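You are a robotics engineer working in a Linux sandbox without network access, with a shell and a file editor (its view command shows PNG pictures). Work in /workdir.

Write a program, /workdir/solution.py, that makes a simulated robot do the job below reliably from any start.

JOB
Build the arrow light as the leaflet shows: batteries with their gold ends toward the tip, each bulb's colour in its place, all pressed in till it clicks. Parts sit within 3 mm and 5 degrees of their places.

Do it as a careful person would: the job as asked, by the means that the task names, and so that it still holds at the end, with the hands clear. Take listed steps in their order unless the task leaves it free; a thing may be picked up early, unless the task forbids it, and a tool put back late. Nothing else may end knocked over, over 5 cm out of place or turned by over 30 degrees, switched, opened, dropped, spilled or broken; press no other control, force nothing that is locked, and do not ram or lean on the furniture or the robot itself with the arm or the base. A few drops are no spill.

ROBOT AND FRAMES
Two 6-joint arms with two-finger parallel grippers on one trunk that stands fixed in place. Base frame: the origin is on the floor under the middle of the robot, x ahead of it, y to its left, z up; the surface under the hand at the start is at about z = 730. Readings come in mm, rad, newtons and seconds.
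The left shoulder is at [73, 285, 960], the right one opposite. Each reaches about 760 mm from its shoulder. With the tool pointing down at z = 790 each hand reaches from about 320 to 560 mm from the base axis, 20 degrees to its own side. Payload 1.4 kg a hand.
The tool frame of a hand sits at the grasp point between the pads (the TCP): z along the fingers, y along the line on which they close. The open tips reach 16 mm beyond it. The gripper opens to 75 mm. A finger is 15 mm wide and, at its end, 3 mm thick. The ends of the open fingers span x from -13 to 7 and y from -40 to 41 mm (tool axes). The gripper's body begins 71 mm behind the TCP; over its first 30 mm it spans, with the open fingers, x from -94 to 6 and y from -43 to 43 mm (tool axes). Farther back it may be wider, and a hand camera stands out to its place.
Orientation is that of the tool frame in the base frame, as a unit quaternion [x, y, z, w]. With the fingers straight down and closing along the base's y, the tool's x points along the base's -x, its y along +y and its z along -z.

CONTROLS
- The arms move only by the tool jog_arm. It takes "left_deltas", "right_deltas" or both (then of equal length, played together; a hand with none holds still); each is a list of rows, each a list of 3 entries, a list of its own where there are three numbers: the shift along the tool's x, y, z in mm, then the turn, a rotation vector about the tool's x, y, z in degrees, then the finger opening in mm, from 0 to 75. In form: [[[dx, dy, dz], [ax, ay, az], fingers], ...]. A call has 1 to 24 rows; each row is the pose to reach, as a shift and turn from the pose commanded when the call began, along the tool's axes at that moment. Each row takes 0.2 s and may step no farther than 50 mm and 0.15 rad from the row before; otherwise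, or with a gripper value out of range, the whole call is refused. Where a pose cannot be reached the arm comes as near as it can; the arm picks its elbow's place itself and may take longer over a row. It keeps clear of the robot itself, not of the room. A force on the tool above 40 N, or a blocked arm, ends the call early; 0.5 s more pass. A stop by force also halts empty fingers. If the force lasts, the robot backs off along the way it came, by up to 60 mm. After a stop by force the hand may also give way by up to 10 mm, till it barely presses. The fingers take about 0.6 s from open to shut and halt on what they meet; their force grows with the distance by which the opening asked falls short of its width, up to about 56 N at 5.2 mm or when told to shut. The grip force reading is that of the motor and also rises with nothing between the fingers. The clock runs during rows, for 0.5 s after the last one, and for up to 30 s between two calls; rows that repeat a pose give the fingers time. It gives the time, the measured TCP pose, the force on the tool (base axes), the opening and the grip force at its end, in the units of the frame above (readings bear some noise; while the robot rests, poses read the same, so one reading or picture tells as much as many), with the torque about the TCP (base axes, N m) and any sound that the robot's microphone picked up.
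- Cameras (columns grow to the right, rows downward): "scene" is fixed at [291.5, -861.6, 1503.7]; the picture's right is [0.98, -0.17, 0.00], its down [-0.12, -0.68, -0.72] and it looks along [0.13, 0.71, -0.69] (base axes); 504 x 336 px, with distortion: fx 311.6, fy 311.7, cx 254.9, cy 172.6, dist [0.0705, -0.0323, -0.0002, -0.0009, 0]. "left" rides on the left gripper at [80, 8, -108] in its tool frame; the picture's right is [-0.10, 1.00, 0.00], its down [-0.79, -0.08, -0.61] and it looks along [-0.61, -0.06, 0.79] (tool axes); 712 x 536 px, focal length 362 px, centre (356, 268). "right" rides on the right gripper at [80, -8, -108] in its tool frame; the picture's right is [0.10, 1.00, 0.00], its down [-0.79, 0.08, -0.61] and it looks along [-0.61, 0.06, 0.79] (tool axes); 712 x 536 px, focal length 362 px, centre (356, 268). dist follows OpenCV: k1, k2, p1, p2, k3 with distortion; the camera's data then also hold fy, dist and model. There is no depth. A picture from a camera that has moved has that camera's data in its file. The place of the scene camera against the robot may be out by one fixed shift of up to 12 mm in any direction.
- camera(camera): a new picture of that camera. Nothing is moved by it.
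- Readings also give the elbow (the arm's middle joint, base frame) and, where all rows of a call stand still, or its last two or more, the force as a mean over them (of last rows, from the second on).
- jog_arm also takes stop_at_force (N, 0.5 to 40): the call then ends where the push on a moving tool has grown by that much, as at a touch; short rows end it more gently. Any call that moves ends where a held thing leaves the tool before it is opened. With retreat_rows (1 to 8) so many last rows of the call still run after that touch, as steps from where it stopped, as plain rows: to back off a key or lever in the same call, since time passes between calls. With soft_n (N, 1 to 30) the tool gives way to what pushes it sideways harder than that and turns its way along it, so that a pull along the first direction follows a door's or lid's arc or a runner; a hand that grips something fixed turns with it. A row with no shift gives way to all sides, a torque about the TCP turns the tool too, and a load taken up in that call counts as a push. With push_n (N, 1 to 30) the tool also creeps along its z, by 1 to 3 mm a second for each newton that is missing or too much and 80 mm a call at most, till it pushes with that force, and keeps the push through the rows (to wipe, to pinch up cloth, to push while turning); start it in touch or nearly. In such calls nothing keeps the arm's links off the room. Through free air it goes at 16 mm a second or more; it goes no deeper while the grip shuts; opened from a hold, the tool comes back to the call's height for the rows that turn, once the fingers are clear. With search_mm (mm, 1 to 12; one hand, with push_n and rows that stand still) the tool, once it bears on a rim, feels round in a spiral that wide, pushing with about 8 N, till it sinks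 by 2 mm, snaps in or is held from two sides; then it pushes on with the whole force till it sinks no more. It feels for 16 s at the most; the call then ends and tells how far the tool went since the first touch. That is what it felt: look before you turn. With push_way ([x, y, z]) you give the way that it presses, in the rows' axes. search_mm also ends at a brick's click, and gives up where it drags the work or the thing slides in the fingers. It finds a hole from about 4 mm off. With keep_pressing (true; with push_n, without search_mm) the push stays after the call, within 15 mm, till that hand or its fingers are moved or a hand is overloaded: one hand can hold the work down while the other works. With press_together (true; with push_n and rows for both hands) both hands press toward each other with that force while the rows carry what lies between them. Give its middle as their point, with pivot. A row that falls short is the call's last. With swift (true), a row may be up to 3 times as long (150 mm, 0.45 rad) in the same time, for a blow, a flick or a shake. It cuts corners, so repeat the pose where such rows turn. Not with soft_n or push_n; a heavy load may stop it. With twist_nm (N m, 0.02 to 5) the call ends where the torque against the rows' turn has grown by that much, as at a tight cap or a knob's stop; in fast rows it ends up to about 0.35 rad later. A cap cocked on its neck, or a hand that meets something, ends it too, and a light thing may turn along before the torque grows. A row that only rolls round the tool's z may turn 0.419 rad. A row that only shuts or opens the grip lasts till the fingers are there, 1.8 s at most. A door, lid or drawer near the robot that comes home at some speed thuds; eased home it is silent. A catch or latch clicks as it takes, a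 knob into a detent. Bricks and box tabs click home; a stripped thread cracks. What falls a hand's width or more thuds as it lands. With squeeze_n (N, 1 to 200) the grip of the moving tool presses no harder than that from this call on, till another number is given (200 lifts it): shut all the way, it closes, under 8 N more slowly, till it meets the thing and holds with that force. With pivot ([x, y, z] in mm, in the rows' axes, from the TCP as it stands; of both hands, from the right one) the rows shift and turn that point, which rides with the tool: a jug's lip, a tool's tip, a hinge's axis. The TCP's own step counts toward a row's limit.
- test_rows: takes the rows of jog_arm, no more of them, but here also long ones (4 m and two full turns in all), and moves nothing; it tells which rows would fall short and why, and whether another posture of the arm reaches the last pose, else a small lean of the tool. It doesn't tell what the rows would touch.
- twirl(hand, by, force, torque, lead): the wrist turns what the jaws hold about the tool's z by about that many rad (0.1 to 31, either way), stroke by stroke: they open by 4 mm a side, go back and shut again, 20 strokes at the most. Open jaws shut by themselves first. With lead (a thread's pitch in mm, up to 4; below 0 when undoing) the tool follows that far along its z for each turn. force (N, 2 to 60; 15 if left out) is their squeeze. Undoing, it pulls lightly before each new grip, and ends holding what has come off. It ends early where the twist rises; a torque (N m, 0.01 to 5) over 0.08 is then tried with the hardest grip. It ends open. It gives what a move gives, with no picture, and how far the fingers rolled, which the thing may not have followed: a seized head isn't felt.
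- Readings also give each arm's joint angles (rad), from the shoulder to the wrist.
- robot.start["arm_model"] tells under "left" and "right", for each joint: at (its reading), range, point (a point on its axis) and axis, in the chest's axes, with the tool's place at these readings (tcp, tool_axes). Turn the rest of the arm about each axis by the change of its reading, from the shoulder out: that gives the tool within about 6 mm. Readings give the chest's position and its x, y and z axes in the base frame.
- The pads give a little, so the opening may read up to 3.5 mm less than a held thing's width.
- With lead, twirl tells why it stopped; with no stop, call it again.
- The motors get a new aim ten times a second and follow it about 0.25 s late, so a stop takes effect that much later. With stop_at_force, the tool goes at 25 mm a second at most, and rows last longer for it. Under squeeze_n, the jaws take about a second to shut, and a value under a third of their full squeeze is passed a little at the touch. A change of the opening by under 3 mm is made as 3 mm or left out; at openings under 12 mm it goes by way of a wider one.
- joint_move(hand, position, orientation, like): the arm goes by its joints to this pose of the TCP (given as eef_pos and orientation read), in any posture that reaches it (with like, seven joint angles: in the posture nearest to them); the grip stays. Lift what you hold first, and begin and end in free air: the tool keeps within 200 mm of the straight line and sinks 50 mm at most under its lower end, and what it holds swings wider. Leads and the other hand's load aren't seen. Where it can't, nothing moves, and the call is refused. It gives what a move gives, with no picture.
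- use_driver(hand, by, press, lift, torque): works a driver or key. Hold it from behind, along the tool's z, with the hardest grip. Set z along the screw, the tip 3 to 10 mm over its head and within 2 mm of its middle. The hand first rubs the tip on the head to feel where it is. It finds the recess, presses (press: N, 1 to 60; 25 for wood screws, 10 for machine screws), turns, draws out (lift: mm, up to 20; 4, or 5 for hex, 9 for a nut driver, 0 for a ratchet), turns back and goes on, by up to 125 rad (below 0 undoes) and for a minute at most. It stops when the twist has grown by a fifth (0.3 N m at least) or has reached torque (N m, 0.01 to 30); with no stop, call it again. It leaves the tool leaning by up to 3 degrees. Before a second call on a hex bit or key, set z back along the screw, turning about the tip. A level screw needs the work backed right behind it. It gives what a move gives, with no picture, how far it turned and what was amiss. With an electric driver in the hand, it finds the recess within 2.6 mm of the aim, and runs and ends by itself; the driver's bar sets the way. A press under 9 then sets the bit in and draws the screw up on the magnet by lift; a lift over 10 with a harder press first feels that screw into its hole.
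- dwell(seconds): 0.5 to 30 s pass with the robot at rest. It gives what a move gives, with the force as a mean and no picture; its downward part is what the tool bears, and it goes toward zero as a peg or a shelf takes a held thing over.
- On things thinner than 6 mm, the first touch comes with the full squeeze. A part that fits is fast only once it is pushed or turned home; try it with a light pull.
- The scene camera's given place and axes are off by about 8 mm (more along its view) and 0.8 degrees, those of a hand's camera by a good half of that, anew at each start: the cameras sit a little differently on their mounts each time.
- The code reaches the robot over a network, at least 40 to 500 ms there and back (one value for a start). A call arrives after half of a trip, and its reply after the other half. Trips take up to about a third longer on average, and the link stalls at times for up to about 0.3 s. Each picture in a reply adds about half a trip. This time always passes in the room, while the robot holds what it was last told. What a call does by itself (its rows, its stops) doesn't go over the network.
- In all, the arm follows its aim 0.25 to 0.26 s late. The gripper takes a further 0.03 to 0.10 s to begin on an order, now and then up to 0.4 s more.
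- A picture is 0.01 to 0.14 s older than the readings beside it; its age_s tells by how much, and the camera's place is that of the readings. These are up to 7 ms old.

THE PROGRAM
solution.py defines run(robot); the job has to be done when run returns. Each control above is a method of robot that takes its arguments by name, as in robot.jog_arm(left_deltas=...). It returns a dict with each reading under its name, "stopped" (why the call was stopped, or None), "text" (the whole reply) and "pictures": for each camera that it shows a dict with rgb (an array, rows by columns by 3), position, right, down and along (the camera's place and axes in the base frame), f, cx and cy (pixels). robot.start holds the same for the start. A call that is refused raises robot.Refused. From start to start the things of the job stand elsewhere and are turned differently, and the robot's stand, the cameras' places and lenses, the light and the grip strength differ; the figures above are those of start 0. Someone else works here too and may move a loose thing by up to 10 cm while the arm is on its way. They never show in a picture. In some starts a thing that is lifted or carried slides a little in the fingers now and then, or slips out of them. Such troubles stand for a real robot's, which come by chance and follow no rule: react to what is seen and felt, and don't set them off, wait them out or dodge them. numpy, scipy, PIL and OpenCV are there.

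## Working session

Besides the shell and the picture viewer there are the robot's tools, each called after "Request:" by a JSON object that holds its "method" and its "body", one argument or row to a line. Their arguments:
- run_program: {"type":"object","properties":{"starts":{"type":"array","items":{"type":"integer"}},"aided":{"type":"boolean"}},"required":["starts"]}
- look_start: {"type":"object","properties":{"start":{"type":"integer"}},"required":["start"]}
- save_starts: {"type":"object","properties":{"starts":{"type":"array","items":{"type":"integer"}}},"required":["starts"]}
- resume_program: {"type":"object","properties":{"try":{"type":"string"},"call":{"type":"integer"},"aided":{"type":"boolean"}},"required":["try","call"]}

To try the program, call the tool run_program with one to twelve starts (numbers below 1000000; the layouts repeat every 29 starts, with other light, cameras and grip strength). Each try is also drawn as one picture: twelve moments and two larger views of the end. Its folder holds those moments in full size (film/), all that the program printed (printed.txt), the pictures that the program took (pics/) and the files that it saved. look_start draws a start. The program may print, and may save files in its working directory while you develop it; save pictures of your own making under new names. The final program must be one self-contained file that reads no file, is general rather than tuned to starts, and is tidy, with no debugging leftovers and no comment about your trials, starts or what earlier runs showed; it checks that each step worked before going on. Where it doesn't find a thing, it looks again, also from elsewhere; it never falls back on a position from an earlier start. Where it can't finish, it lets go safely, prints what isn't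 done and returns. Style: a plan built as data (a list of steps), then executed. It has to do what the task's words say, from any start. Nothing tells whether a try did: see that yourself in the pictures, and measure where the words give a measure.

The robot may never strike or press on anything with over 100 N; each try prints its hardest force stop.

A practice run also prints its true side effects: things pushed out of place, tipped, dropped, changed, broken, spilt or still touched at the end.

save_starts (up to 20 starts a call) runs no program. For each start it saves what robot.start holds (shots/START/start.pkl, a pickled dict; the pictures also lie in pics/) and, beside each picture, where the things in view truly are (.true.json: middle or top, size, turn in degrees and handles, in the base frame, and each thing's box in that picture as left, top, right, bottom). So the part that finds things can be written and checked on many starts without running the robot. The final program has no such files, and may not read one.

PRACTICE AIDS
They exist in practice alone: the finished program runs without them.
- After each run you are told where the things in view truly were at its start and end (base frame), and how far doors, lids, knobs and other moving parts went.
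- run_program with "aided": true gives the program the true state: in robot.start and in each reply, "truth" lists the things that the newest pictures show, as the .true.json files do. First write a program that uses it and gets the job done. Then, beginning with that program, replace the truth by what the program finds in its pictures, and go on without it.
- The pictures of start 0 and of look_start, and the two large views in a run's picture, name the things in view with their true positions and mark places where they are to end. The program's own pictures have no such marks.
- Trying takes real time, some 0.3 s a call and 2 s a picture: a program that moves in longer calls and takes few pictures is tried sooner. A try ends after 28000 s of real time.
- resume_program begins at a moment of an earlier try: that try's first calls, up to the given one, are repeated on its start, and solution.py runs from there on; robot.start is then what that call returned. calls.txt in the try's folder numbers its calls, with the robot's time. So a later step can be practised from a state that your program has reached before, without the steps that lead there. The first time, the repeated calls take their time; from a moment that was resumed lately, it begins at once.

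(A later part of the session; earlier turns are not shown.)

```bash
cd /workdir && cat src/see.py src/parts.py
```

```text
# ---------------------------------------------------------------- finding the large things

LARGE = {  # shape, height of its underside, outline, height and colours of that outline
    'case': (case_shape(), TABLE, ARROW, CASE_RIM, ('dim', 'dark')),
    'face': (SHAPES['face'], TABLE + 21, ARROW, FACE_RIM, ('teal',)),
    'board': (board_shape(), TABLE, oblong((0, 0), 145, 110), BOARD_TOP, ('wood',))}
CLOSED = closed_shape()
GRID = np.stack(np.meshgrid(np.arange(110, 860, 5.), np.arange(-860, 860, 5.), indexing='ij'), -1)


def table_colour(pictures):
    """The commonest plain, light colour in the upper part of the pictures."""
    px = np.vstack([p['rgb'][:300:6, ::6].reshape(-1, 3) for p in pictures]).astype(float) + 1
    px = px[(px[:, 2] > .97 * px[:, 0]) & (px[:, 2] < 1.35 * px[:, 0]) & (px[:, 2] < 1.3 * px[:, 1])]
    return np.median(px[px[:, 1] > .6 * np.percentile(px[:, 1], 80)], axis=0)


def from_above(view, image, z):
    """The image laid on the level z over GRID; zero where it shows nothing."""
    X = apply(inv(view.camera), np.dstack([GRID, np.full(GRID.shape[:2], z)]))
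    px = np.where((X[..., 2:] > 60) & (X[..., 2:] < 750), view.pixels(X), -9).astype(np.float32)
    return cv2.remap((image * view.mask).astype(np.float32), px[..., 0], px[..., 1], cv2.INTER_LINEAR)


def outline_matches(view, outline, z, colour):
    """The turns and places at which the outline best covers that colour."""
    same, other = from_above(view, view.colour(colour), z), from_above(view, ~view.colour(colour), z)
    if same.sum() < 300:
        return []
    i, j = np.nonzero(cv2.blur(same, (15, 15)) > min(.3, cv2.blur(same, (15, 15)).max() / 2))
    crop = np.s_[max(i.min() - 20, 0):i.max() + 20, max(j.min() - 20, 0):j.max() + 20]
    found = []
    for yaw in range(0, 360, 6):
        inside = np.zeros((81, 81), np.float32)
        corners = outline @ rz(yaw)[:2, :2].T / 5 + 40
        cv2.fillPoly(inside, [np.round(corners[:, ::-1] * 16).astype(np.int32)], 1, shift=4)
        around = cv2.dilate(inside, np.ones((9, 9), np.uint8)) - inside
        score = sum(cv2.filter2D(image[crop], -1, kernel / inside.sum(), borderType=cv2.BORDER_CONSTANT)
                    for image, kernel in ((same, inside - 1.5 * around), (other, -.4 * inside)))
        found.append((score.max(), yaw, GRID[crop][np.unravel_index(score.argmax(), score.shape)]))
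    best = []
    for score, yaw, at in sorted(found, key=lambda f: -f[0]):
        if score > .2 and all(abs((yaw - b[0] + 180) % 360 - 180) > 25 for b in best):
            best.append((yaw, at))
    return best[:3]


def coarse(view, colour):
    """The view with nothing but that colour's patches, their holes filled."""
    patches = cv2.morphologyEx(view.colour(colour).astype(np.uint8), cv2.MORPH_CLOSE, np.ones((5, 5), np.uint8))
    cv2.drawContours(patches, cv2.findContours(patches, cv2.RETR_EXTERNAL, cv2.CHAIN_APPROX_SIMPLE)[0], -1, 1, -1)
    plain = copy.copy(view)
    plain.im = cv2.GaussianBlur(np.dstack([patches * np.float32(170)] * 3), (0, 0), 1.5)
    plain.mask = cv2.erode(view.mask.astype(np.uint8), np.ones((13, 13), np.uint8)) > 0
    return plain


def settle(view, shape, T, doubt, enough=.85):
    """Fits a large thing near T, also from shifted guesses if it does not fit well at once."""
    best = fit([(view, view.camera)], shape, T, doubt, (8, 6, 5, 4, 3, 3, 2, 2))
    for shift in 3.5 * np.vstack([np.eye(3), -np.eye(3)]):
        if best[1] > enough or best[1] < .25:
            break
        again = fit([(view, view.camera)], shape, nudge(best[0], np.r_[0, 0, 0, shift]), doubt, (5, 5, 4, 3, 3, 2, 2))
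        best = max(best, again, key=lambda f: f[1])
    return best


def outline_fits(view, large, z, doubt):
    """Fits of a large thing at about the height z, wherever its outline matches; doubt gives the doubt about a guess."""
    shape, _, outline, height, colours = large
    for colour in colours:
        for yaw, at in outline_matches(view, outline, z + .7 * height, colour):
            T = pose(rz(yaw), [*at, z])
            for seen, model, reaches in ((coarse(view, colour), Slab(outline, height), (30, 30, 20, 20, 12, 8, 5, 5)),
                                         (view, shape, (14, 14, 10, 10))):
                yield settle(view, shape, fit([(seen, view.camera)], model, T, doubt(T), reaches)[0], doubt(T))


class Sight:
    """Keeps the calibration and the places of the large things up to date from the hands' pictures."""

    def __init__(self):
        self.cal, self.white, self.large, self.closed = Calibration(), {}, dict(LARGE), False

    def close(self, closed):
        """Notes whether the case has the face on."""
        self.closed, self.large['case'] = closed, (CLOSED, TABLE, ARROW, CASE_RIM + FACE_RIM, ('teal',)) if closed else LARGE['case']

    def learn_fingers(self, hand, shots):
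        """Finds the camera's place on the hand from where it sees the fingertips."""
        pictures = [shot[0] for shot in shots]
        self.white[hand] = table_colour(pictures)
        view = View(dict(pictures[0], rgb=np.percentile([p['rgb'] for p in pictures], 80, axis=0)), self.white[hand])
        fingers = finger_shape(np.median([shot[2] for shot in shots]))
        fits = [fit([(view, np.eye(4))], fingers, inv(nudge(MOUNT[hand], np.r_[0, 0, 0, x, y, 0])), spread(.2, 6),
                    (10, 10, 7, 5, 3, 3, 2, 2)) for x, y in itertools.product((-5, 0, 5), repeat=2)]
        T, share, _, told = max(fits, key=lambda f: f[2])
        if share > .7:
            self.cal.learn(lambda x: inv(self.cal.mount(hand, x)), hand, None, T, told)
        return share > .7

    def view(self, hand, shot):
        picture, q, width = shot
        self.cal.travel(hand, q)
        view = View(picture, self.white[hand])
        view.hand, view.q, view.found = hand, q, set()
        view.mask = finger_mask(view, self.cal.mount(hand), width, 4)
        self.aim(view)
        return view

    def aim(self, view):
        view.camera = self.cal.camera(view.hand, view.q)
        view.tool = view.camera @ inv(self.cal.mount(view.hand))

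    def accept(self, view, name, found, least=70):
        T, share, hits, told = found
        if share < .68 or hits < least:
            return False
        model, seen = self.cal.sighting(view.hand, view.q, name), inv(view.camera) @ T
        if name not in self.cal.height or not self.cal.learn(model, view.hand, name, seen, told, 30):
            if hits < 130:
                return False
            before = copy.deepcopy(self.cal.__dict__)
            self.cal.place(name, pose(T[:3, :3], [*T[:2, 3], self.large[name][1]]))
            if not self.cal.learn(model, view.hand, name, seen, told, 30):
                self.cal.__dict__ = before
                return False
        view.found.add(name)
        self.aim(view)
        return True

    def track(self, view, name, glimpse=False):
        """Follows a large thing from where it was; where it is not, searches the view for it.

        With glimpse, a small part of it is enough and there is no search."""
        shape, z, least = *self.large[name][:2], 35 if glimpse else 70
        if name in self.cal.height:
            T = self.cal.thing(name)
            if len(shape.samples(view, inv(view.camera) @ T)[0]) < 1.3 * least:
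                return False
            if self.accept(view, name, settle(view, shape, T, self.cal.doubt(view.hand, view.q, T, 2, 4)), least):
                return True
        fits = outline_fits(view, self.large[name], z, lambda T: self.cal.doubt(view.hand, view.q, T, 10, 30))
        return not glimpse and any(self.accept(view, name, found) for found in fits)

    def survey(self, hand, shots, names):
        """Learns from a round of pictures; gives them as views."""
        self.learn_fingers(hand, shots)
        views = [self.view(hand, shot) for shot in shots]
        for _ in range(2):
            for view in views:
                self.cal.travel(hand, view.q)
                self.aim(view)
                for name in names:
                    self.track(view, name)
        return views
# ---------------------------------------------------------------- finding the loose parts

class Part:
    """A loose part. Bulbs, batteries and the knob have z along their axis, toward the globe's top,
    the gold end and the lid; a bulb's origin is the middle of its globe.

    flat tells that it rests squarely on what is under it, snags how often it gave trouble."""

    def __init__(self, kind, T, score=0., snags=0):
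        self.kind, self.T, self.score, self.snags, self.flat = kind, T, score, snags, False

    @property
    def place(self):
        return self.T[:3, 3]

    def overlaps(self, other):
        reach = {'face': 400, 'plaque': 60, 'battery': 13}.get(self.kind, 20) if self.kind == other.kind else 12
        return np.linalg.norm(self.place - other.place) < reach


def filled(mask, size):
    mask = cv2.morphologyEx(mask.astype(np.uint8), cv2.MORPH_CLOSE, cv2.getStructuringElement(cv2.MORPH_ELLIPSE, (size, size)))
    return cv2.drawContours(mask, cv2.findContours(mask, cv2.RETR_EXTERNAL, cv2.CHAIN_APPROX_SIMPLE)[0], -1, 1, -1)


def on_table(X):
    return 150 < X[0] < (780 if X[1] < -200 else 690) and abs(X[1]) < 730 and TABLE - 6 < X[2] < TABLE + 90


def spots(view, mask, radius, level):
    """The middles, at that level, of the patches that are about twice radius thick."""
    depth, found = cv2.distanceTransform(np.pad(mask, 1), cv2.DIST_L2, 5)[1:-1, 1:-1], []
    rows, cols = np.nonzero((depth >= cv2.dilate(depth, np.ones((7, 7), np.uint8))) & (depth > 2.5))
    for i in np.argsort(-depth[rows, cols])[:150]:
        X = view.on_level([cols[i], rows[i]], level)
        away = apply(inv(view.camera), X)[2]
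        size = depth[rows[i], cols[i]] * away / view.f / radius
        if on_table(X) and away < 560 and .55 < size < 1.7 and all(np.linalg.norm(X - Y) > 1.4 * radius for Y in found):
            found.append(X)
    return found


def share_of(view, mask, where):
    where = where & view.mask
    return mask[where].mean() if where.any() else 0.


def outward_shape(kind, T):
    """What shows of a part at T; a standing bulb's stem is inside something."""
    return GLOBES[kind] if kind in GLOBES and T[2, 2] > .95 else SHAPES[kind]


def judge(view, kind, T):
    """How much speaks for that part at T, and the share of its edges that the picture shows."""
    shape = outward_shape(kind, T)
    seen = evidence([(view, view.camera)], shape, T)[0]
    if len(seen) < 14:
        return -99., 0.
    score, share = (seen - .4).sum(), seen.mean()
    if kind in ROUND:
        patch = shape.patch(view, inv(view.camera) @ T)
        if kind == 'battery':
            wanted = [(patch == 1, view.colour('gold') | view.colour('yellow'), .15), (patch == 2, view.colour('navy'), .4)]
        else:
            wanted = [(patch == 1, view.colour('dim' if kind == 'knob' else kind), .35)]
        for where, mask, least in wanted:
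            if (where & view.mask).sum() > 25 and share_of(view, mask, where) < least:
                return -99., 0.
        if kind in COLOUR_CHANNEL:
            stem = (patch == 2) & view.mask
            score -= .25 * np.sqrt(stem.sum()) * share_of(view, view.colour('wood') | view.colour(kind), stem)
    return score, share


def best_guess(view, kind, guesses, doubt, keep=4):
    """The best of the guessed poses after fitting, as a Part, or None."""
    sights, best = [(view, view.camera)], None
    if len(guesses) > keep:
        guesses = sorted(guesses, key=lambda T: -(evidence(sights, outward_shape(kind, T), T, 4)[0] - .4).sum())[:keep]
    for T in guesses:
        T = fit(sights, outward_shape(kind, T), T, doubt(T), (7, 5, 4, 3, 2, 2))[0]
        score, share = judge(view, kind, T)
        if share > .45 and on_table(T[:3, 3]) and (best is None or score > best.score):
            best = Part(kind, T, score)
    return best


def best_of(parts):
    return max(filter(None, parts), key=lambda part: part.score, default=None)


def lying_doubt(swing, tilt, shift, rise):
    return lambda T: outer_spread(T, [tilt, tilt, swing], [shift, shift, rise])


def rested(view, part, ground):
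    """The part fitted again as resting squarely on what is under it, where that fits as well."""
    kind, axis = part.kind, part.T[:3, 2 if part.kind in ROUND else 0]
    if kind == 'face' or (kind in GLOBES and axis[2] > .95) or (kind == 'knob' and axis[2] < .8):
        return part
    best = None
    for level in TABLE + np.array([0, BOARD_TOP, CASE_RIM + FACE_PLATE]):
        T = pose(rz(heading(axis)) @ LYING[kind][:3, :3], view.on_level(view.sees(part.place), level + LYING[kind][2, 3]))
        under = ground.heights(apply(T, FEET[kind]))
        square = (np.abs(under[[0, 2]] - level) < 1).all()
        if abs(T[2, 3] - part.place[2]) < 12 and (square or (kind in GLOBES and abs(under[0, 0] - level) < 1)):
            again = best_guess(view, kind, [T if square else pose(part.T[:3, :3], T[:3, 3])], lying_doubt(8, .7 if square else 6, 5, 1.2))
            if again and again.score > .85 * part.score - 2:
                again.flat = square
                best = best_of([best, again])
    return best or part


def find_bulbs(view, kind, wanted, ground):
    ball = Body([(lathe([(13.3 * np.sin(a), 13.3 * np.cos(a)) for a in np.linspace(.1, 3.04, 12)], 24), COLOUR_CHANNEL[kind], 1)])
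    for X in filter(wanted, spots(view, filled(view.colour(kind), 5), 13, TABLE + 22)):
        X = fit([(view, view.camera)], ball, pose(p=X), spread(.1, [12, 12, 9]), (12, 12, 8, 6, 4, 4))[0][:3, 3]
        at = view.on_level(view.sees(X), np.clip(X[2], TABLE + 13, TABLE + 55))
        found = [best_guess(view, kind, [pose(rz(a) @ ry(t), at) for a in range(0, 360, 12) for t in (75, 94)], lying_doubt(15, 6, 6, 4), 6)]
        for top in (HOLDER_TOP, SOCKET_TOP):
            at = view.on_level(view.sees(X), TABLE + top + 18)
            if ground.heights(at)[-2] > TABLE + top - 2 and (standing := best_guess(view, kind, [pose(p=at)], lying_doubt(1, 1, 5, 1.5))):
                standing.flat = True
                standing.score *= 1.25
                found.append(standing)
        yield best_of(found)


def find_batteries(view, wanted):
    navy, done = filled(view.colour('navy'), 3), set()
    labels = cv2.connectedComponents(navy)[1]
    for X in filter(wanted, spots(view, navy, 7, TABLE + 13)):
        rows, cols = np.nonzero(labels == labels[tuple(np.round(view.sees(X)).astype(int)[::-1])])
        near = view.on_level(np.c_[cols, rows], TABLE + 13)
        middle = near[np.linalg.norm(near - X, axis=1) < 40].mean(0)
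        if tuple(middle.round()) not in done:
            done.add(tuple(middle.round()))
            anchors = [view.on_level(view.sees(middle), TABLE + z) for z in (8, 17, 28)] + [X]
            guesses = [nudge(pose(rz(a) @ ry(t), at), [0, 0, 0, 0, 0, 7.5]) for at in anchors for a in range(0, 360, 12) for t in (75, 90, 105)]
            yield best_guess(view, 'battery', guesses, lying_doubt(12, 6, 8, 4), 8)


def find_plaque(view, wanted, bulbs):
    text = view.without([(SHAPES['red'].blocks, part.T) for part in bulbs if part.kind == 'red']).colour('pink')
    rows, cols = np.nonzero(text & (cv2.blur(view.colour('white') * np.float32(1), (15, 15)) > .08))
    points = view.on_level(np.c_[cols, rows], TABLE + 20)[:, :2]
    points = points[(points[:, 0] > 150) & (points[:, 0] < 830) & (np.abs(points[:, 1]) < 760)]
    cells = np.zeros((180, 400), np.uint8)
    index = tuple(((points - [130, -800]) // 4).astype(int).T)
    cells[index] = 1
    count, labels = cv2.connectedComponents(cv2.dilate(cells, np.ones((3, 3), np.uint8)))
    for k in range(1, count):
        letters = points[labels[index] == k]
        if len(letters) < 40 or not wanted(np.r_[letters.mean(0), TABLE]):
            continue
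        way = np.linalg.eigh(np.cov(letters.T))[1][:, 1]
        along = (letters - letters.mean(0)) @ way
        length = np.ptp(along)
        if 28 < length < 100:
            middle = view.sees([*(letters.mean(0) + way * (along.max() + along.min()) / 2), TABLE + 20])
            slides = [0] if length > 62 else np.arange(-1, 1.01, .25) * (72 - length) / 2
            guesses = [nudge(pose(rz(heading(way) + a) @ rx(t), view.on_level(middle, TABLE + z)), [0, 0, 0, s, 0, -7])
                       for a in (0, 180) for t in (-18, 0, 18) for z in (14, 19, 24, 32, 56) for s in slides]
            yield best_guess(view, 'plaque', guesses, lying_doubt(5, 8, 6, 4), 8)


def find_knob(view, wanted):
    for X in filter(wanted, spots(view, filled(view.colour('dark'), 3), 11.5, TABLE + 17)):
        levels = [view.on_level(view.sees(X), TABLE + z) for z in (10, 19, 50)]
        yield best_of(best_guess(view, 'knob', [pose(R, at) for R in turns for at in levels], lying_doubt(15, 2, 6, 2))
                      for turns in ([np.eye(3)], rz(np.arange(0, 360, 20)) @ ry(90)))


def find_face(view):
    for z in (TABLE + 21, TABLE + 3, TABLE + 40):
        for T, share, hits, _ in outline_fits(view, LARGE['face'], z, lying_doubt(10, 4, 30, 10)):
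            if share > .7 and hits > 120:
                return Part('face', T, hits * share)
    return None


def find_parts(view, kinds, ground, wanted=lambda X: True):
    """The parts of these kinds that the view shows at the wanted places, the plainest first."""
    parts = [part for kind in COLOUR_CHANNEL if kind in kinds for part in find_bulbs(view, kind, wanted, ground) if part]
    parts += find_plaque(view, wanted, list(parts)) if 'plaque' in kinds else []
    parts += find_batteries(view, wanted) if 'battery' in kinds else []
    parts += find_knob(view, wanted) if 'knob' in kinds else []
    parts += [find_face(view)] if 'face' in kinds else []
    return [rested(view, part, ground) for part in distinct(filter(None, parts))]


def distinct(parts):
    kept = []
    for part in sorted(parts, key=lambda p: -p.score):
        if not any(part.overlaps(other) for other in kept):
            kept.append(part)
    return kept


def refit(view, part, ground):
    """Corrects the part's pose from a closer view; tells whether the view shows it."""
    if part.kind == 'face':
        T, share, hits, _ = settle(view, SHAPES['face'], part.T, lying_doubt(3, 1, 5, 3)(part.T))
        best = Part('face', T, hits * share) if share > .68 and hits > 70 else None
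    else:
        guesses = [pose(part.T[:3, :3], part.place + [x, y, 0]) for x, y in itertools.product((0, -4, 4), repeat=2)]
        best = best_guess(view, part.kind, guesses, lying_doubt(6, .7, 4, 1.5) if part.flat else lying_doubt(6, 4, 4, 3), 9)
    if best is None:
        best = best_of(find_parts(view, [part.kind], ground, lambda X: np.linalg.norm(X - part.place) < 60))
        part.flat = bool(best and best.flat)
    if best:
        part.T = best.T
    return best is not None


def is_at(view, kind, T):
    """Whether the view shows a part of that kind at T."""
    best = best_guess(view, kind, [T], lying_doubt(2, 1, 2, 1.5))
    return bool(best) and np.linalg.norm(best.place - T[:3, 3]) < 4


def in_hand(view, kind, G):
    """The pose in the tool of a part that was held as G, from a view in the tool's frame."""
    def attempt(guess, turns, shift):
        T, share, hits, _ = fit([(view, view.camera)], SHAPES[kind], guess, outer_spread(guess, turns, [shift, .7, shift]),
                                (10, 8, 6, 5, 4, 3, 2, 2))
        return share * (hits > 20), T

    swing = 8 if kind in GLOBES or kind == 'knob' else 2
    best = attempt(G, [swing, 3, swing], 1.5)
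    for tilt, x, z in itertools.product((0, -14, 14), (0, -5, 5), (0, 5)):
        if best[0] > .7:
            break
        share, T = attempt(pose(ry(tilt) @ G[:3, :3], G[:3, 3] + [x, 0, z]), [swing, 7, swing], 3)
        best = (share, T) if share > best[0] + .1 else best
    return best[1] if best[0] > .45 else G
```

```bash
cd /workdir && cat src/plan.py src/dev.py; cat dv.py t5.py t6.py
```

```text
# ---------------------------------------------------------------- planning grasps and places

def box_faces(low, high, step):
    axes = [np.linspace(a, b, int((b - a) / step) + 2) for a, b in zip(low, high)]
    P = np.stack(np.meshgrid(*axes), -1).reshape(-1, 3)
    return P[((P == low) | (P == high)).any(1)]


def finger_points():
    """Points on one finger, whose inner face is at y = 0."""
    back, thick = np.array(FINGER_BACK + [(-45, -62)])[:0:-1], np.array(FINGER_THICK + [(30, -62)])[::-1]
    return np.array([(x, y, z) for z in (15.5, 13, 10, 6, 2, -3, -8, -14, -20, -28, -36, -44, -52, -60)
                     for x in np.linspace(np.interp(z, back[:, 1], back[:, 0]), 6.3, 5)
                     for y in (0, np.interp(z, thick[:, 1], thick[:, 0]))])


FINGER = finger_points()
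PALM = np.vstack([box_faces((-97, -52, -130), (10, 52, -68), 14), box_faces((-20, -68, -100), (10, 68, -62), 14),
                  box_faces((70, -32, -125), (104, 32, -86), 14), HAND[HAND[:, 2] < 0]])


def hand_points(opening):
    finger = FINGER + [0, opening / 2, 0]
    return np.vstack([finger, finger * [1, -1, 1], PALM])


class Ground:
    """The heights of things that lie on the table, given as (blocks, pose)."""

    CELL, CORNER, MARGINS = 1.5, np.array([60., -900.]), (0, 1.5, 3, 4.5, 6, 9, 15)

    def __init__(self, things):
        heights = np.full((600, 1200), TABLE, np.float32)
        blocks = [apply(T, block) for blocks, T in things for block in blocks]
        for X in sorted(blocks, key=lambda X: X[:, 2].max()):
            cells = np.round((X[:, :2] - self.CORNER)[:, ::-1] / self.CELL * 8).astype(np.int32)
            cv2.fillConvexPoly(heights, cv2.convexHull(cells), float(X[:, 2].max()), shift=3)
        sizes = [2 * round(margin / self.CELL) + 1 for margin in self.MARGINS]
        self.layers = np.array([cv2.dilate(heights, cv2.getStructuringElement(cv2.MORPH_ELLIPSE, (n, n))) for n in sizes])

    def heights(self, X):
        """For each margin, the greatest height within it of each point."""
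        i = np.clip(np.round((np.asarray(X)[..., :2] - self.CORNER) / self.CELL).astype(int), 0, [599, 1199])
        return self.layers[:, i[..., 0], i[..., 1]]

    def room(self, X):
        """How far the points may stray sideways and still be above everything; -1 if they are not."""
        free = (X[:, 2] > self.heights(X) + 1).all(1).sum()
        return self.MARGINS[free - 1] if free else -1


Hold = namedtuple('Hold', 'point closing width opening depths skews rolls cost', defaults=((0,), (0,), 0))
Hold.__doc__ = """A way to hold a thing. point and closing are in its own frame; a thing that is round about its z
and held across has no closing. depths tell where on the fingers the point may lie."""
Grasp = namedtuple('Grasp', 'hold tool cost')
BULB_HOLDS = [Hold((0, 0, 0), None, 25.7, 38, (6, 8, 10), (0, -15, 15, -30, 30), (0, -10, 10, -20, 20)),
              Hold((0, 0, -9), UP, 47, 62, (8, 10, 12), cost=6)]
HOLDS = {
    'case': [Hold((-14.5, v, 30), None, 19, 28, (2, 5)) for v in (33, -33)],
    'face': [Hold((u, v, 13), (0, 1, 0), 3, 16, (10,), cost=abs(u + 10) / 15) for u in (-10, 5, -30, -55) for v in (53.5, -53.5)],
    'battery': [Hold((0, 0, 0), None, 14, 27, (9.5, 11, 12.5), (0, -10, 10), (0, -8, 8)),
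                Hold((0, 0, 0), UP, 50, 64, (8, 10, 12), cost=4)],
    'plaque': [Hold((u, 0, 0), (0, 1, 0), 28, 42, (10, 12, 14), (0, -8, 8), (0, -8, 8), abs(u) / 12) for u in (0, -18, 18, -36, 36)],
    'knob': [Hold((0, 0, 0), None, 21, 34, (9, 11, 7))],
    **{kind: BULB_HOLDS for kind in COLOUR_CHANNEL}}
PAD_MIDDLE = -2.
LEANS = (-42, -38, -34, -28, -20, -10, -5, 0, 5, 10, 20, 28, 36, 44, 50)


def grasps(kind, P):
    """For each hold on a thing at P: the hold, the tool's poses and their costs."""
    for hold in HOLDS[kind]:
        standing = hold.closing is None and P[2, 2] > .8
        if hold.closing is UP and abs(P[2, 2]) > .5:
            continue
        y = np.array([0., 1, 0]) if standing else unit(np.cross(UP, P[:3, 2])) if hold.closing is None else P[:3, :3] @ hold.closing
        x = unit(np.cross(y, UP))
        flip, skew, lean, roll, depth = combinations(range(0, 360, 15 if standing else 180), (0,) if standing else hold.skews,
                                                     LEANS, (0,) if standing else hold.rolls, hold.depths)
        R = np.c_[x, y, np.cross(x, y)] @ down(flip + skew, lean, roll)
        tools = pinned(R, np.outer(depth, UP) + [PAD_MIDDLE, 0, 0], apply(P, hold.point))
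        yield hold, tools, hold.cost + (skew / 15) ** 2 + (roll / 9) ** 2 + (lean / 32) ** 2 + np.abs(depth - hold.depths[0]) / 2


def pinched(hold, G):
    """The thing's pose in the tool, G, once the pads have centred it and turned it flat to themselves."""
    y, axis = np.array([0., 1, 0]), G[:3, 2]
    closing = unit(y - axis * axis[1]) if hold.closing is None else G[:3, :3] @ hold.closing
    R = G[:3, :3] if hold is BULB_HOLDS[0] else onto(closing * np.sign(closing[1]), y) @ G[:3, :3]
    return pinned(R, hold.point, apply(G, hold.point) * [1, 0, 1])


def strain(arm, tools, rise=30):
    """A cost for the joints' nearness to their limits at and above the poses; infinite out of reach."""
    margin = np.minimum(arm.margin(tools), arm.margin(raised(tools, rise)))
    return np.where((margin > .09) & in_room(tools), 3 * np.clip(1 - margin / .4, 0, 1) ** 2, np.inf)


def feasible(arm, ground, tools, cost, opening, rise=30, least=1.5):
    """The poses that the arm reaches with room for its hand, as (cost, pose), about the cheapest first."""
    cost, points = cost + strain(arm, tools, rise), hand_points(opening)
    for i in np.argsort(cost)[:np.isfinite(cost).sum()]:
        room = ground.room(apply(tools[i], points))
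        if room >= least:
            yield cost[i] + 6 / max(room, 1), tools[i]


def cheapest(options, among=25):
    """The cheapest of the first few options, which begin with their cost; None if there are none."""
    return min(itertools.islice(options, among), key=lambda option: option[0], default=None)


def placings(kind, P, G):
    """The tool's poses, with their costs, that put a thing held as G at P or as good as."""
    spins = np.arange(0, 360, 6) if kind in ROUND else np.zeros(1)
    tools = P @ pose(rz(spins)) @ inv(G)
    return tools, 12 * tools[:, 2, 1] ** 2 + 4 * (1 + tools[:, 2, 2])


def suits(kind, G):
    """Whether a part that is held as G can go into its place."""
    x, y, z = -G[..., 0, 2], -G[..., 1, 2], -G[..., 2, 2]
    if kind == 'battery':
        return (np.abs(y) < .1) & (np.abs(z) < .22)
    slant = np.degrees(np.arctan2(x, z))
    if kind in COLOUR_CHANNEL:
        return (np.abs(y) < .2) & (slant > 22) & (slant < 48)
    return (np.abs(y) < .2) & (np.abs(slant) < (50 if kind == 'knob' else 30))


def followed(grasp, before, part):
    """The grasp's tool pose, shifted and swung as the part has been since it was at before."""
    axis = 2 if part.kind in ROUND else 0
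    swing = heading(part.T[:2, axis]) - heading(before[:2, axis]) if abs(before[2, axis]) < .8 else 0
    point = apply(inv(grasp.tool) @ before, grasp.hold.point)
    return pinned(rz(swing) @ grasp.tool[:3, :3], point, apply(part.T, grasp.hold.point))


def carry_ways(P, Q, height):
    """Both ways round for a large flat thing from P to Q at that height; it turns where nothing is near."""
    first, last = heading(P[:2, 0]), heading(Q[:2, 0])
    short = (last - first + 180) % 360 - 180
    for swing in (short, short - 360 * np.sign(short)):
        a, b = ([np.clip(T[0, 3], 345, 520) if abs(swing) > 8 else T[0, 3], T[1, 3]] for T in (P, Q))
        keys = np.array([[*P[:2, 3], 0], [*a, 0], [*b, swing], [*Q[:2, 3], swing]])
        run = np.r_[0, np.cumsum(np.linalg.norm(np.diff(keys, axis=0) * [1, 1, 4], axis=1) + 1e-6)]
        x, y, yaw = (np.interp(np.linspace(0, run[-1], int(run[-1] / 22) + 2), run, key) for key in keys.T)
        yield pose(rz(first + yaw), np.c_[x, y, np.full(len(x), height)])


def reaches_along(arm, tools):
    """Whether the arm can follow the poses without a jump."""
    return arm.margin(tools).min() > .07 and np.abs(np.diff(arm.joints(tools), axis=0)).max() < .6
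import pickle
class Log:
    """Development wrapper that records every call."""
    def __init__(s, robot):
        s.r = robot; s.start = robot.start; s.Refused = robot.Refused; s.log = [('start', {}, s.strip(robot.start))]; s.n = 0; s.truth = robot.start.get('truth')
    def strip(s, r):
        r = dict(r); r['pictures'] = {c: dict(p, rgb=cv2.imencode('.png', np.ascontiguousarray(p['rgb']))[1]) for c, p in r.get('pictures', {}).items()}
        return r
    def __getattr__(s, n):
        if n.startswith('__'): raise AttributeError(n)
        def f(**k):
            s.n += 1
            r = getattr(s.r, n)(**k); s.log.append((n, k, s.strip(r))); s.last = r
            for line in r['text'].split('\n'):
                if (':' not in line[:45] and 'allow a turn' not in line and line != 'taken') or any(w in line for w in ('sound', 'click', 'heard', 'thud')): print('   #', s.n, line[:200])
            if r.get('stopped'): print('   #', s.n, 'STOP', r['stopped'][:200])
            return r
        return f
    def note(s, **k):
        s.log.append(('note', k, {}))
    def save(s):
        pickle.dump(s.log, open('log.pkl', 'wb'))
def dump(name, robot, S, arms, **more):
    print('== checkpoint', name, 'call', robot.n)
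    pickle.dump(dict(n=robot.n, cal=S.cal.__dict__, white=S.white, closed=S.large['case'][0] is CLOSED, arms={h: {k: v for k, v in a.__dict__.items() if k not in ('robot', 'cal', 'reply')} for h, a in arms.items()}, more=more), open(name + '.pkl', 'wb'))
def restore(path, robot):
    d = pickle.load(open(path, 'rb')); S = Sight(); S.cal.__dict__ = d['cal']; S.white = d['white']; arms = {}; robot.n = d['n']
    if d['closed']: S.large['case'] = (CLOSED, TABLE, ARROW, 51, ('teal',))
    for h, v in d['arms'].items():
        a = arms[h] = Arm.__new__(Arm); a.burden = None; a.__dict__.update(v, robot=robot, cal=S.cal)
    return S, arms, d['more']
import sys; sys.path.insert(0,'/workdir/src')
import pickle,cv2,numpy as np,glob
np.set_printoptions(precision=2,suppress=True,linewidth=180)
def load(run,st='*'):
    return pickle.load(open(glob.glob(f'/workdir/runs/{run:03d}_start{st}/log.pkl')[0],'rb'))
def pic(L,i,cam=None):
    P=L[i][2]['pictures']; cam=cam or list(P)[0]; p=dict(P[cam]); p['rgb']=cv2.imdecode(p['rgb'],1); p['cam']=cam; return p
def pics(L): return [i for i,l in enumerate(L) if l[0]=='camera']
def grid(ims,n,name='a',s=1,lab=None):
    ims=[cv2.resize(np.ascontiguousarray(i[...,::-1]),None,fx=s,fy=s,interpolation=cv2.INTER_CUBIC if s>=1 else cv2.INTER_AREA) for i in ims]
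    H=max(i.shape[0] for i in ims);W=max(i.shape[1] for i in ims)
    ims=[np.pad(i,((0,H-i.shape[0]),(0,W-i.shape[1]),(0,0))) for i in ims]
    if lab:
        for i,l in zip(ims,lab): cv2.putText(i,str(l),(4,16),0,.55,(255,0,255),2)
    while len(ims)%n: ims.append(ims[0]*0)
    cv2.imwrite(f'/workdir/v/{name}.png',np.vstack([np.hstack(ims[i:i+n]) for i in range(0,len(ims),n)]))
exec(open('mk.py').read())
C=pickle.load(open('cal9.pkl','rb'))
def views(st):
    L=load(9,st);S=Sight();S.cal.__dict__=C[st][0];S.white=C[st][1];V=[]
    for i,h,q,cam,tool in C[st][2]:
        v=View(pic(L,i),S.white[h]);v.hand=h;v.q=q;v.camera=cam;v.tool=tool;v.mask=finger_mask(v,S.cal.mount(h),75,4);V.append(v)
    tr=[]
    for l in L:
        for t in l[2].get('truth',[]):
            if not any(t['name']==o['name'] and np.linalg.norm(np.subtract(t['centre'],o['centre']))<6 for o in tr): tr.append(t)
    return S,V,tr
def crop(v,X,half=28,size=300,shape=None,T=None):
    c=v.sees(X);s=size/2/(half*v.f/apply(inv(v.camera),X)[2]);M=np.array([[s,0,size/2-s*c[0]],[0,s,size/2-s*c[1]]])
    im=cv2.warpAffine(u8(v),M,(size,size),flags=cv2.INTER_CUBIC)
    if shape is not None:
        for p in v.sees(apply(T,shape.samples(v,inv(v.camera)@T)[0])): cv2.circle(im,tuple(np.round(M@[*p,1]).astype(int).tolist()),1,(0,255,0),-1)
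    return im
exec(open('t5.py').read())
import time
from multiprocessing import Pool
def kind(t):
    n=t['name'];return n.split()[0] if 'push-in' in n else 'battery' if 'batt' in n else 'plaque' if 'plaq' in n else 'knob' if 'knob' in n else 'face' if 'teal' in n else None
def centre(p): return apply(p.T,[0,0,-9]) if p.kind in COLOUR_CHANNEL else apply(p.T,[0,0,9]) if p.kind=='face' else p.place
def job(st):
    S,V,tr=views(st);tr=[t for t in tr if kind(t)];R=[];bad=[];t0=time.time()
    g=Ground([(LARGE[n][0].blocks,S.cal.thing(n)) for n in('case','board')]+[(FACE_BOARD,raised(S.cal.thing('face'),-21))])
    for k,v in enumerate(V):
        P=find_parts(v,SHAPES,g);used=set()
        for p in P:
            c=[t for t in tr if kind(t)==p.kind];t=min(c,key=lambda t:np.linalg.norm(centre(p)-t['centre']));e=centre(p)-t['centre'];used.add(id(t));d=np.linalg.norm(v.camera[:3,3]-p.place)
            wrong=np.linalg.norm(e)>20;off=np.linalg.norm(e[:2])>7 or (p.kind in('plaque','face') and abs((heading(p.T[:2,0])-t['yaw']+180)%360-180)>8)
            R.append((p.kind,'false' if wrong else 'off' if off else 'ok',d,p.score,*e))
            if wrong or off and d<330: bad.append((crop(v,p.place,45,240,SHAPES[p.kind],p.T),f'{st}.{k} {p.kind[:3]} {p.score:.0f} {"F" if wrong else np.linalg.norm(e).round()}'))
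        for t in tr:
            X=np.array(t['centre']);d=np.linalg.norm(v.camera[:3,3]-X)
            if id(t) not in used and kind(t)!='face' and d<420 and v.free(v.sees(ring(24,X[2],8,X[:2]))).all() and apply(inv(v.camera),X)[2]>50:
                R.append((kind(t),'miss',d,0,0,0,0));bad.append((crop(v,X,45,240),f'{st}.{k} {kind(t)[:3]} miss {d:.0f}'))
    return R,bad,time.time()-t0
cv2.setNumThreads(1);O=Pool(2).map(job,(0,2,7,10,12,17,23,26),1);R=sum((o[0] for o in O),[]);bad=sum((o[1] for o in O),[]);print([round(o[2]) for o in O],len(bad))
for k in SHAPES:
    r=[x for x in R if x[0]==k];print(k,{s:sum(x[1]==s for x in r) for s in ('ok','off','false','miss')},'close err',np.std([x[4:] for x in r if x[1]=='ok' and x[2]<300] or [[0,0,0]],0),np.mean([x[4:] for x in r if x[1]=='ok' and x[2]<300] or [[0,0,0]],0),np.percentile([x[3] for x in r if x[1]=='ok'],[2,10,50]),'false',np.percentile([x[3] for x in r if x[1]=='false'] or [0],[50,90,100]))
pickle.dump(bad,open('bad.pkl','wb'));bad=bad[::max(1,len(bad)//40)][:40];grid([b[0] for b in bad],8,'a',.9,[b[1] for b in bad])
```

```bash
cd /workdir && sed -n 1,330p src/job.py
```

```text
# ---------------------------------------------------------------- the plan

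Step = namedtuple('Step', 'name kind seat')
Step.__doc__ = """One thing to do. seat is the part's pose in the case once it is pressed in."""


def bulb(colour, where, u, v):
    return Step(f'{colour} bulb {where}', colour, pose(p=(u, v, 59.5)))


PLAN = [
    Step('case', 'case', None),
    Step('battery at the tail', 'battery', pose(ry(90), (*CRADLES[0], 21))),
    Step('battery in the middle', 'battery', pose(ry(90), (*CRADLES[1], 21))),
    Step('face', 'face', pose(p=(0, 0, CASE_RIM))),
    Step('knob', 'knob', pose(p=(*SHAFT, 48))),
    Step('plaque', 'plaque', pose(p=(-64.5, 0, 45))),
    bulb('red', 'at the tail', -114.5, -33),
    bulb('red', 'at the neck', -14.5, 33),
    bulb('red', 'on the wing', 49.5, -52),
    bulb('yellow', 'right of the plaque', -64.5, -33),
    bulb('yellow', 'left of the plaque', -64.5, 33),
    bulb('yellow', 'at the tip', 105.5, 0),
    bulb('blue', 'at the tail', -114.5, 33),
    bulb('blue', 'at the neck', -14.5, -33),
    bulb('blue', 'on the wing', 49.5, 52)]

Fitting = namedtuple('Fitting', 'hands hover entry rest top straddle')
Fitting.__doc__ = """How a kind of part goes in. hover, entry and rest are heights over its seat: for a last look, where it meets
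its place, and where it lies till pressed. The fingers press on it top above its middle, straddle apart."""
FITTINGS = {
    'battery': Fitting(('right', 'left'), 50, 14, 6, 5.7, 8),
    'face': Fitting(('left',), 40, 8, 0, None, None),
    'knob': Fitting(('left', 'right'), 38, 11, 1, 10, 8),
    'plaque': Fitting(('right', 'left'), 35, 8, 1, 7, 12),
    **{kind: Fitting(('right', 'left'), 37, 15, 1, 13.3, 12) for kind in COLOUR_CHANNEL}}
WEIGHTS = {'case': 6.8, 'face': 2.6}
USUAL_GRIPS = {'battery': pose(ry(-90), (PAD_MIDDLE, 0, 10)), 'knob': pose(ry(180), (PAD_MIDDLE, 0, 9)),
               'plaque': pose(ry(180), (PAD_MIDDLE, 0, 10)), **{kind: pose(ry(217), (PAD_MIDDLE, 0, 7)) for kind in COLOUR_CHANNEL}}
SURROUNDINGS = np.vstack([ring(r, 0, 12) for r in (4, 25, 48, 85)])
SURROUNDINGS_WEIGHT = np.repeat([9, 9, 3, .3], 12)
FINGERTIPS, FLEX = np.array([1., 0, 15.5]), .27
ROUNDS = {  # where each hand looks first: place, distance and turn of the hand
    'left': [(400, 430, 400, -30), (520, 330, 330, 60), (560, 120, 400, -60), (450, 0, 380, 0)],
    'right': [(380, -480, 400, 30), (500, -300, 330, 90), (640, -250, 400, 0), (480, -280, 330, -90), (540, -60, 400, 60), (380, -100, 400, 0)]}
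Held = namedtuple('Held', 'part hold G')


def pressings(step, C):
    """The tool's poses, with their costs, from which the fingertips press the step's part into the case at C."""
    fitting = FITTINGS[step.kind]
    yaw, lean = combinations(range(0, 360, 180 if step.kind == 'battery' else 15), (0, -10, 10, 20))
    top = (C @ step.seat)[:3, 3] + (fitting.rest + fitting.top) * UP
    return pinned(C[:3, :3] @ down(yaw, lean), FINGERTIPS, top), (lean / 10) ** 2


def arrow(C, steps):
    """The case at C with the steps' parts in it, as (blocks, pose)."""
    closed = any(step.kind == 'face' for step in steps)
    return [((CLOSED if closed else LARGE['case'][0]).blocks, C)] + [
        (SHAPES[step.kind].blocks, C @ step.seat) for step in steps if step.kind in LYING]


def working_poses():
    """For all putting in and pressing: the hand, the tool's poses in the case's frame, and their costs."""
    home, found = pose(p=(400, 0, TABLE)), []
    for i, step in enumerate(PLAN):
        if step.kind in LYING:
            ground, fitting = Ground(arrow(home, PLAN[:i])), FITTINGS[step.kind]
            grips = [pose(rz(flip)) @ USUAL_GRIPS[step.kind] for flip in ((0, 180) if step.kind in ('battery', 'plaque') else (0,))]
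            inserts = [placings(step.kind, raised(home @ step.seat, fitting.rest), G) for G in grips]
            for (tools, cost), opening in ((map(np.concatenate, zip(*inserts)), HOLDS[step.kind][0].width + 7),
                                           (pressings(step, home), fitting.straddle)):
                room = np.array([ground.room(X) for X in apply(tools, hand_points(opening))])
                found.append((fitting.hands[0], inv(home) @ tools[room > 1], cost[room > 1] + 6 / room[room > 1]))
    return found


# ---------------------------------------------------------------- doing the job

class Job:
    """Knows where everything is, and works through the steps."""

    def __init__(self, robot):
        self.sight = Sight()
        self.cal = self.sight.cal
        self.arms = {hand: Arm(robot, hand, self.cal) for hand in SIDE}
        self.arm, self.held, self.face_board = self.arms['right'], None, None
        self.loose, self.placed, self.clicked = [], [], []
        self.working_poses = working_poses()

    # ------------------------------------------------------------ knowing where things are

    @property
    def case(self):
        return self.cal.thing('case')

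    def furniture(self, case=True):
        things = arrow(self.case, self.placed) if case and 'case' in self.cal.height else []
        things += [(LARGE['board'][0].blocks, self.cal.thing('board'))] if 'board' in self.cal.height else []
        return things + ([] if self.face_board is None else [(FACE_BOARD, self.face_board)])

    def ground(self, without=None, case=True):
        return Ground(self.furniture(case) + [(SHAPES[part.kind].blocks, part.T) for part in self.loose if part is not without])

    def use(self, hand):
        """Gives that arm, with the other one out of the way."""
        if self.arm.hand != hand:
            self.arm.travel(REST[self.arm.hand])
            self.arm = self.arms[hand]
            self.arm.sure = False
        return self.arm

    def look(self):
        """Takes a picture, and follows the case and the bulb board in it."""
        view = self.sight.view(self.arm.hand, self.arm.picture())
        rest, behind_face = view.without(self.fitted()), self.held is not None and self.held.part.kind == 'face'
        if behind_face:
            rest.mask &= cv2.dilate(view.colour('teal').astype(np.uint8), np.ones((5, 5), np.uint8)) == 0
        elif self.held:
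            rest = rest.without([(self.blocks(self.held.part.kind), view.tool @ self.held.G)])
        for name in ('case', 'board'):
            self.sight.track(rest, name, glimpse=behind_face)
        self.sight.aim(view)
        return view

    def fitted(self):
        return arrow(self.case, self.placed)[1:] if self.placed else []

    @staticmethod
    def blocks(kind):
        return (LARGE['case'][0] if kind == 'case' else SHAPES[kind]).blocks

    def look_at(self, target, distance, **how):
        self.arm.travel(self.arm.viewpoint(target, distance, **how))
        return self.look()

    def sweep(self, hands):
        """Views of the table from all the places that the hands can look from."""
        for (distance, spin), hand in itertools.product(((330, 0), (260, 60), (280, -60)), hands):
            for x, y in [(330, 60), (520, 60), (660, 200), (500, 260), (330, 260), (230, 350), (380, 480), (560, 480)]:
                try:
                    self.use(hand)
                    yield self.look_at((x, y * SIDE[hand], TABLE), distance, spin=spin * SIDE[hand])
                except Failed:
                    continue

    def note_parts(self, view, around=None):
        """Brings the list of loose parts up to date from the view; gives those that it shows."""
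        kinds = {step.kind for step in PLAN[1:] if step not in self.placed}
        found = find_parts(view.without(self.fitted()), kinds, Ground(self.furniture()),
                           lambda X: around is None or np.linalg.norm((X - around)[:2]) < 110)
        close = [part for part in found if view.distance(part.place) < 340]
        self.loose = distinct(found + [old for old in self.loose if not any(old.overlaps(new) for new in close)])
        return [part for part in found if part in self.loose]

    def survey(self):
        """Looks over the table with both hands, which also calibrates them."""
        views = []
        for hand, names in (('left', ('face', 'case')), ('right', ('board', 'case'))):
            arm, shots = self.use(hand), []
            for x, y, distance, spin in ROUNDS[hand]:
                arm.travel(arm.viewpoint((x, y, TABLE), distance, spin))
                shots.append(arm.picture())
            views += self.sight.survey(hand, shots, names)
        if 'face' in self.cal.height:
            self.face_board = raised(self.cal.thing('face'), TABLE - self.cal.height['face'])
        for view in views:
            self.note_parts(view)

    def find_case(self):
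        """Looks at the case, wherever it is now."""
        if 'case' in self.cal.height:
            for distance, spin in ((290, None), (380, 45), (380, -45)):
                if 'case' in self.look_at(self.case[:3, 3] + 30 * UP, distance, spin=spin).found:
                    return
        if not any('case' in view.found for view in self.sweep([self.arm.hand] if self.held else ['right', 'left'])):
            raise Failed('the case is not to be seen')

    def find(self, kind):
        """A loose part of that kind, just seen from close by."""
        hands = FITTINGS[kind].hands
        views = self.sweep(hands)
        while True:
            known = [part for part in self.loose if part.kind == kind]
            if known:
                part = min(known, key=lambda p: (p.snags, -p.score))
                self.use(hands[-1] if part.place[1] * SIDE[hands[0]] < -170 else hands[0])
                if part := self.inspect(part):
                    return part
            elif view := next(views, None):
                self.note_parts(view)
            else:
                raise Failed(f'no {kind} is to be seen')

    def inspect(self, part):
        """The part as seen from close by, or None if it is not there."""
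        self.loose.remove(part)
        unlike = None
        for distance in (320, 380) if part.kind == 'face' else (215, 260):
            view = self.look_at(part.place, distance, unlike=unlike)
            same = [new for new in self.note_parts(view, part.place) if new.kind == part.kind]
            if same:
                new = min(same, key=lambda p: np.linalg.norm(p.place - part.place))
                new.snags = part.snags
                return new
            unlike = unit(part.place - view.camera[:3, 3])
        return None

    # ------------------------------------------------------------ taking, carrying and letting go

    def close_on(self, part, grasp):
        """Goes down on the part from above, grips it and checks the grip."""
        arm, hold = self.arm, grasp.hold
        arm.move(raised(grasp.tool, 24), 8)
        arm.move(grasp.tool, 5)
        if arm.pose[2, 3] - grasp.tool[2, 3] > 6:
            raise Failed(f'the fingers did not get down round the {part.kind}')
        arm.grip(0)
        self.held = Held(part, hold, pinched(hold, inv(arm.pose) @ part.T))
        self.check_grip()
        G = self.held.G
        arm.bear([apply(G, block) for block in self.blocks(part.kind)], WEIGHTS.get(part.kind, 0), apply(G, (-12, 0, 0)))
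        self.loose = [other for other in self.loose if other is not part]
        arm.move(raised(grasp.tool, 45), 6)

    def gripping(self):
        width = self.held.hold.width
        return max(width - 5, 1.2) < self.arm.width < width + 4

    def check_grip(self):
        if not self.gripping():
            raise Failed(f'the {self.held.part.kind} is not in the fingers')

    def feel(self, view):
        """Measures in the view how the part sits in the fingers."""
        self.check_grip()
        part, hold, G = self.held
        view = view.from_tool(self.cal.mount(view.hand), self.arm.width)
        self.held = Held(part, hold, in_hand(view, part.kind, G))

    def let_go(self):
        arm = self.arm
        arm.grip(min(max(arm.width + 8, 12), 75))
        arm.bear()
        self.held = None
        arm.move(raised(arm.pose, 38), 7)

    def carry_height(self, kind):
        return TABLE + (68 if kind == 'case' else 72)

    def way_for(self, arm, kind, P, Q, G):
        """The tool's poses on a way along which the arm can carry a large thing from P to Q, or None."""
        for way in carry_ways(P, Q, self.carry_height(kind)):
            if reaches_along(arm, np.concatenate([way, [Q]]) @ inv(G)):
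                return way @ inv(G)
        return None

    def bring(self, tool):
        """Takes what the hand holds to that pose of the tool."""
        arm, (part, _, G) = self.arm, self.held
        if part.kind in WEIGHTS and np.linalg.norm((arm.pose @ G - tool @ G)[:2, 3]) > 15:
            way = self.way_for(arm, part.kind, arm.pose @ G, tool @ G, G)
            if way is None:
                raise Failed(f'no way to carry the {part.kind}')
            arm.move(way[0], 8)
            if trouble := arm.follow(list(arm.joints(way))):
                raise Failed(trouble)
            arm.move(tool, 8)
            arm.sync(arm.aim)
        elif np.linalg.norm(gap(arm.pose, tool) * [50, 50, 50, 1, 1, .5]) < 25 and arm.sure:
            arm.move(tool, 8)
        else:
            arm.travel(tool)
        self.check_grip()

    def put_down(self, tool):
        """Lowers what the hand holds onto the table, and lets go."""
        self.arm.move(raised(tool, 9), 7)
        self.arm.move(tool, 3)
        self.let_go()

    def recover(self):
        """After a failure: lets go safely of what is held, and takes the hand up."""
        arm = self.arm
        try:
            if not arm.sure:
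                arm.ease()
            if self.held and self.gripping():
                arm.move(raised(arm.pose, 25), 6)
                self.set_aside()
            elif self.held:
                self.drop_it()
            elif arm.pose[2, 3] < CLEAR:
                arm.move(raised(arm.pose, 35), 7)
        except Failed:
            if self.held:
                self.drop_it()

    def drop_it(self):
        """Opens the hand, low over the table if something is in it, and notes where the part should be."""
        arm, (part, _, G) = self.arm, self.held
        place = arm.pose @ G
        try:
            if arm.width > 1.2 and place[2, 3] > TABLE + 35:
                arm.push(3)
                arm.ease()
            self.let_go()
        except Failed:
            self.held = None
        if part.kind != 'case' and part not in self.loose:
            self.loose.append(Part(part.kind, raised(place, TABLE + 15 - place[2, 3]), 1000, part.snags))

    # ------------------------------------------------------------ the case

    def awkwardness(self, C):
        """How hard the arms would find the work with the case at C."""
        return sum((strain(self.arms[hand], C @ tools, 40) + cost).min() for hand, tools, cost in self.working_poses)

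    def face_grasp(self, face, C):
        """The best grasp with which the left hand can put the face on the case at C, or None."""
        arm, ground, seat = self.arms['left'], Ground([(SHAPES['face'].blocks, face.T)]), C @ PLAN[3].seat
        options = [cheapest(((cost, Grasp(hold, tool, cost)) for cost, tool in
                             feasible(arm, ground, tools, costs + strain(arm, seat @ inv(face.T) @ tools, 45), hold.opening, 50, 0)
                             if self.way_for(arm, 'face', face.T, seat, inv(tool) @ face.T) is not None), 3)
                   for hold, tools, costs in grasps('face', face.T)]
        best = cheapest(filter(None, options))

    def free_places(self, xs, yaws):
```

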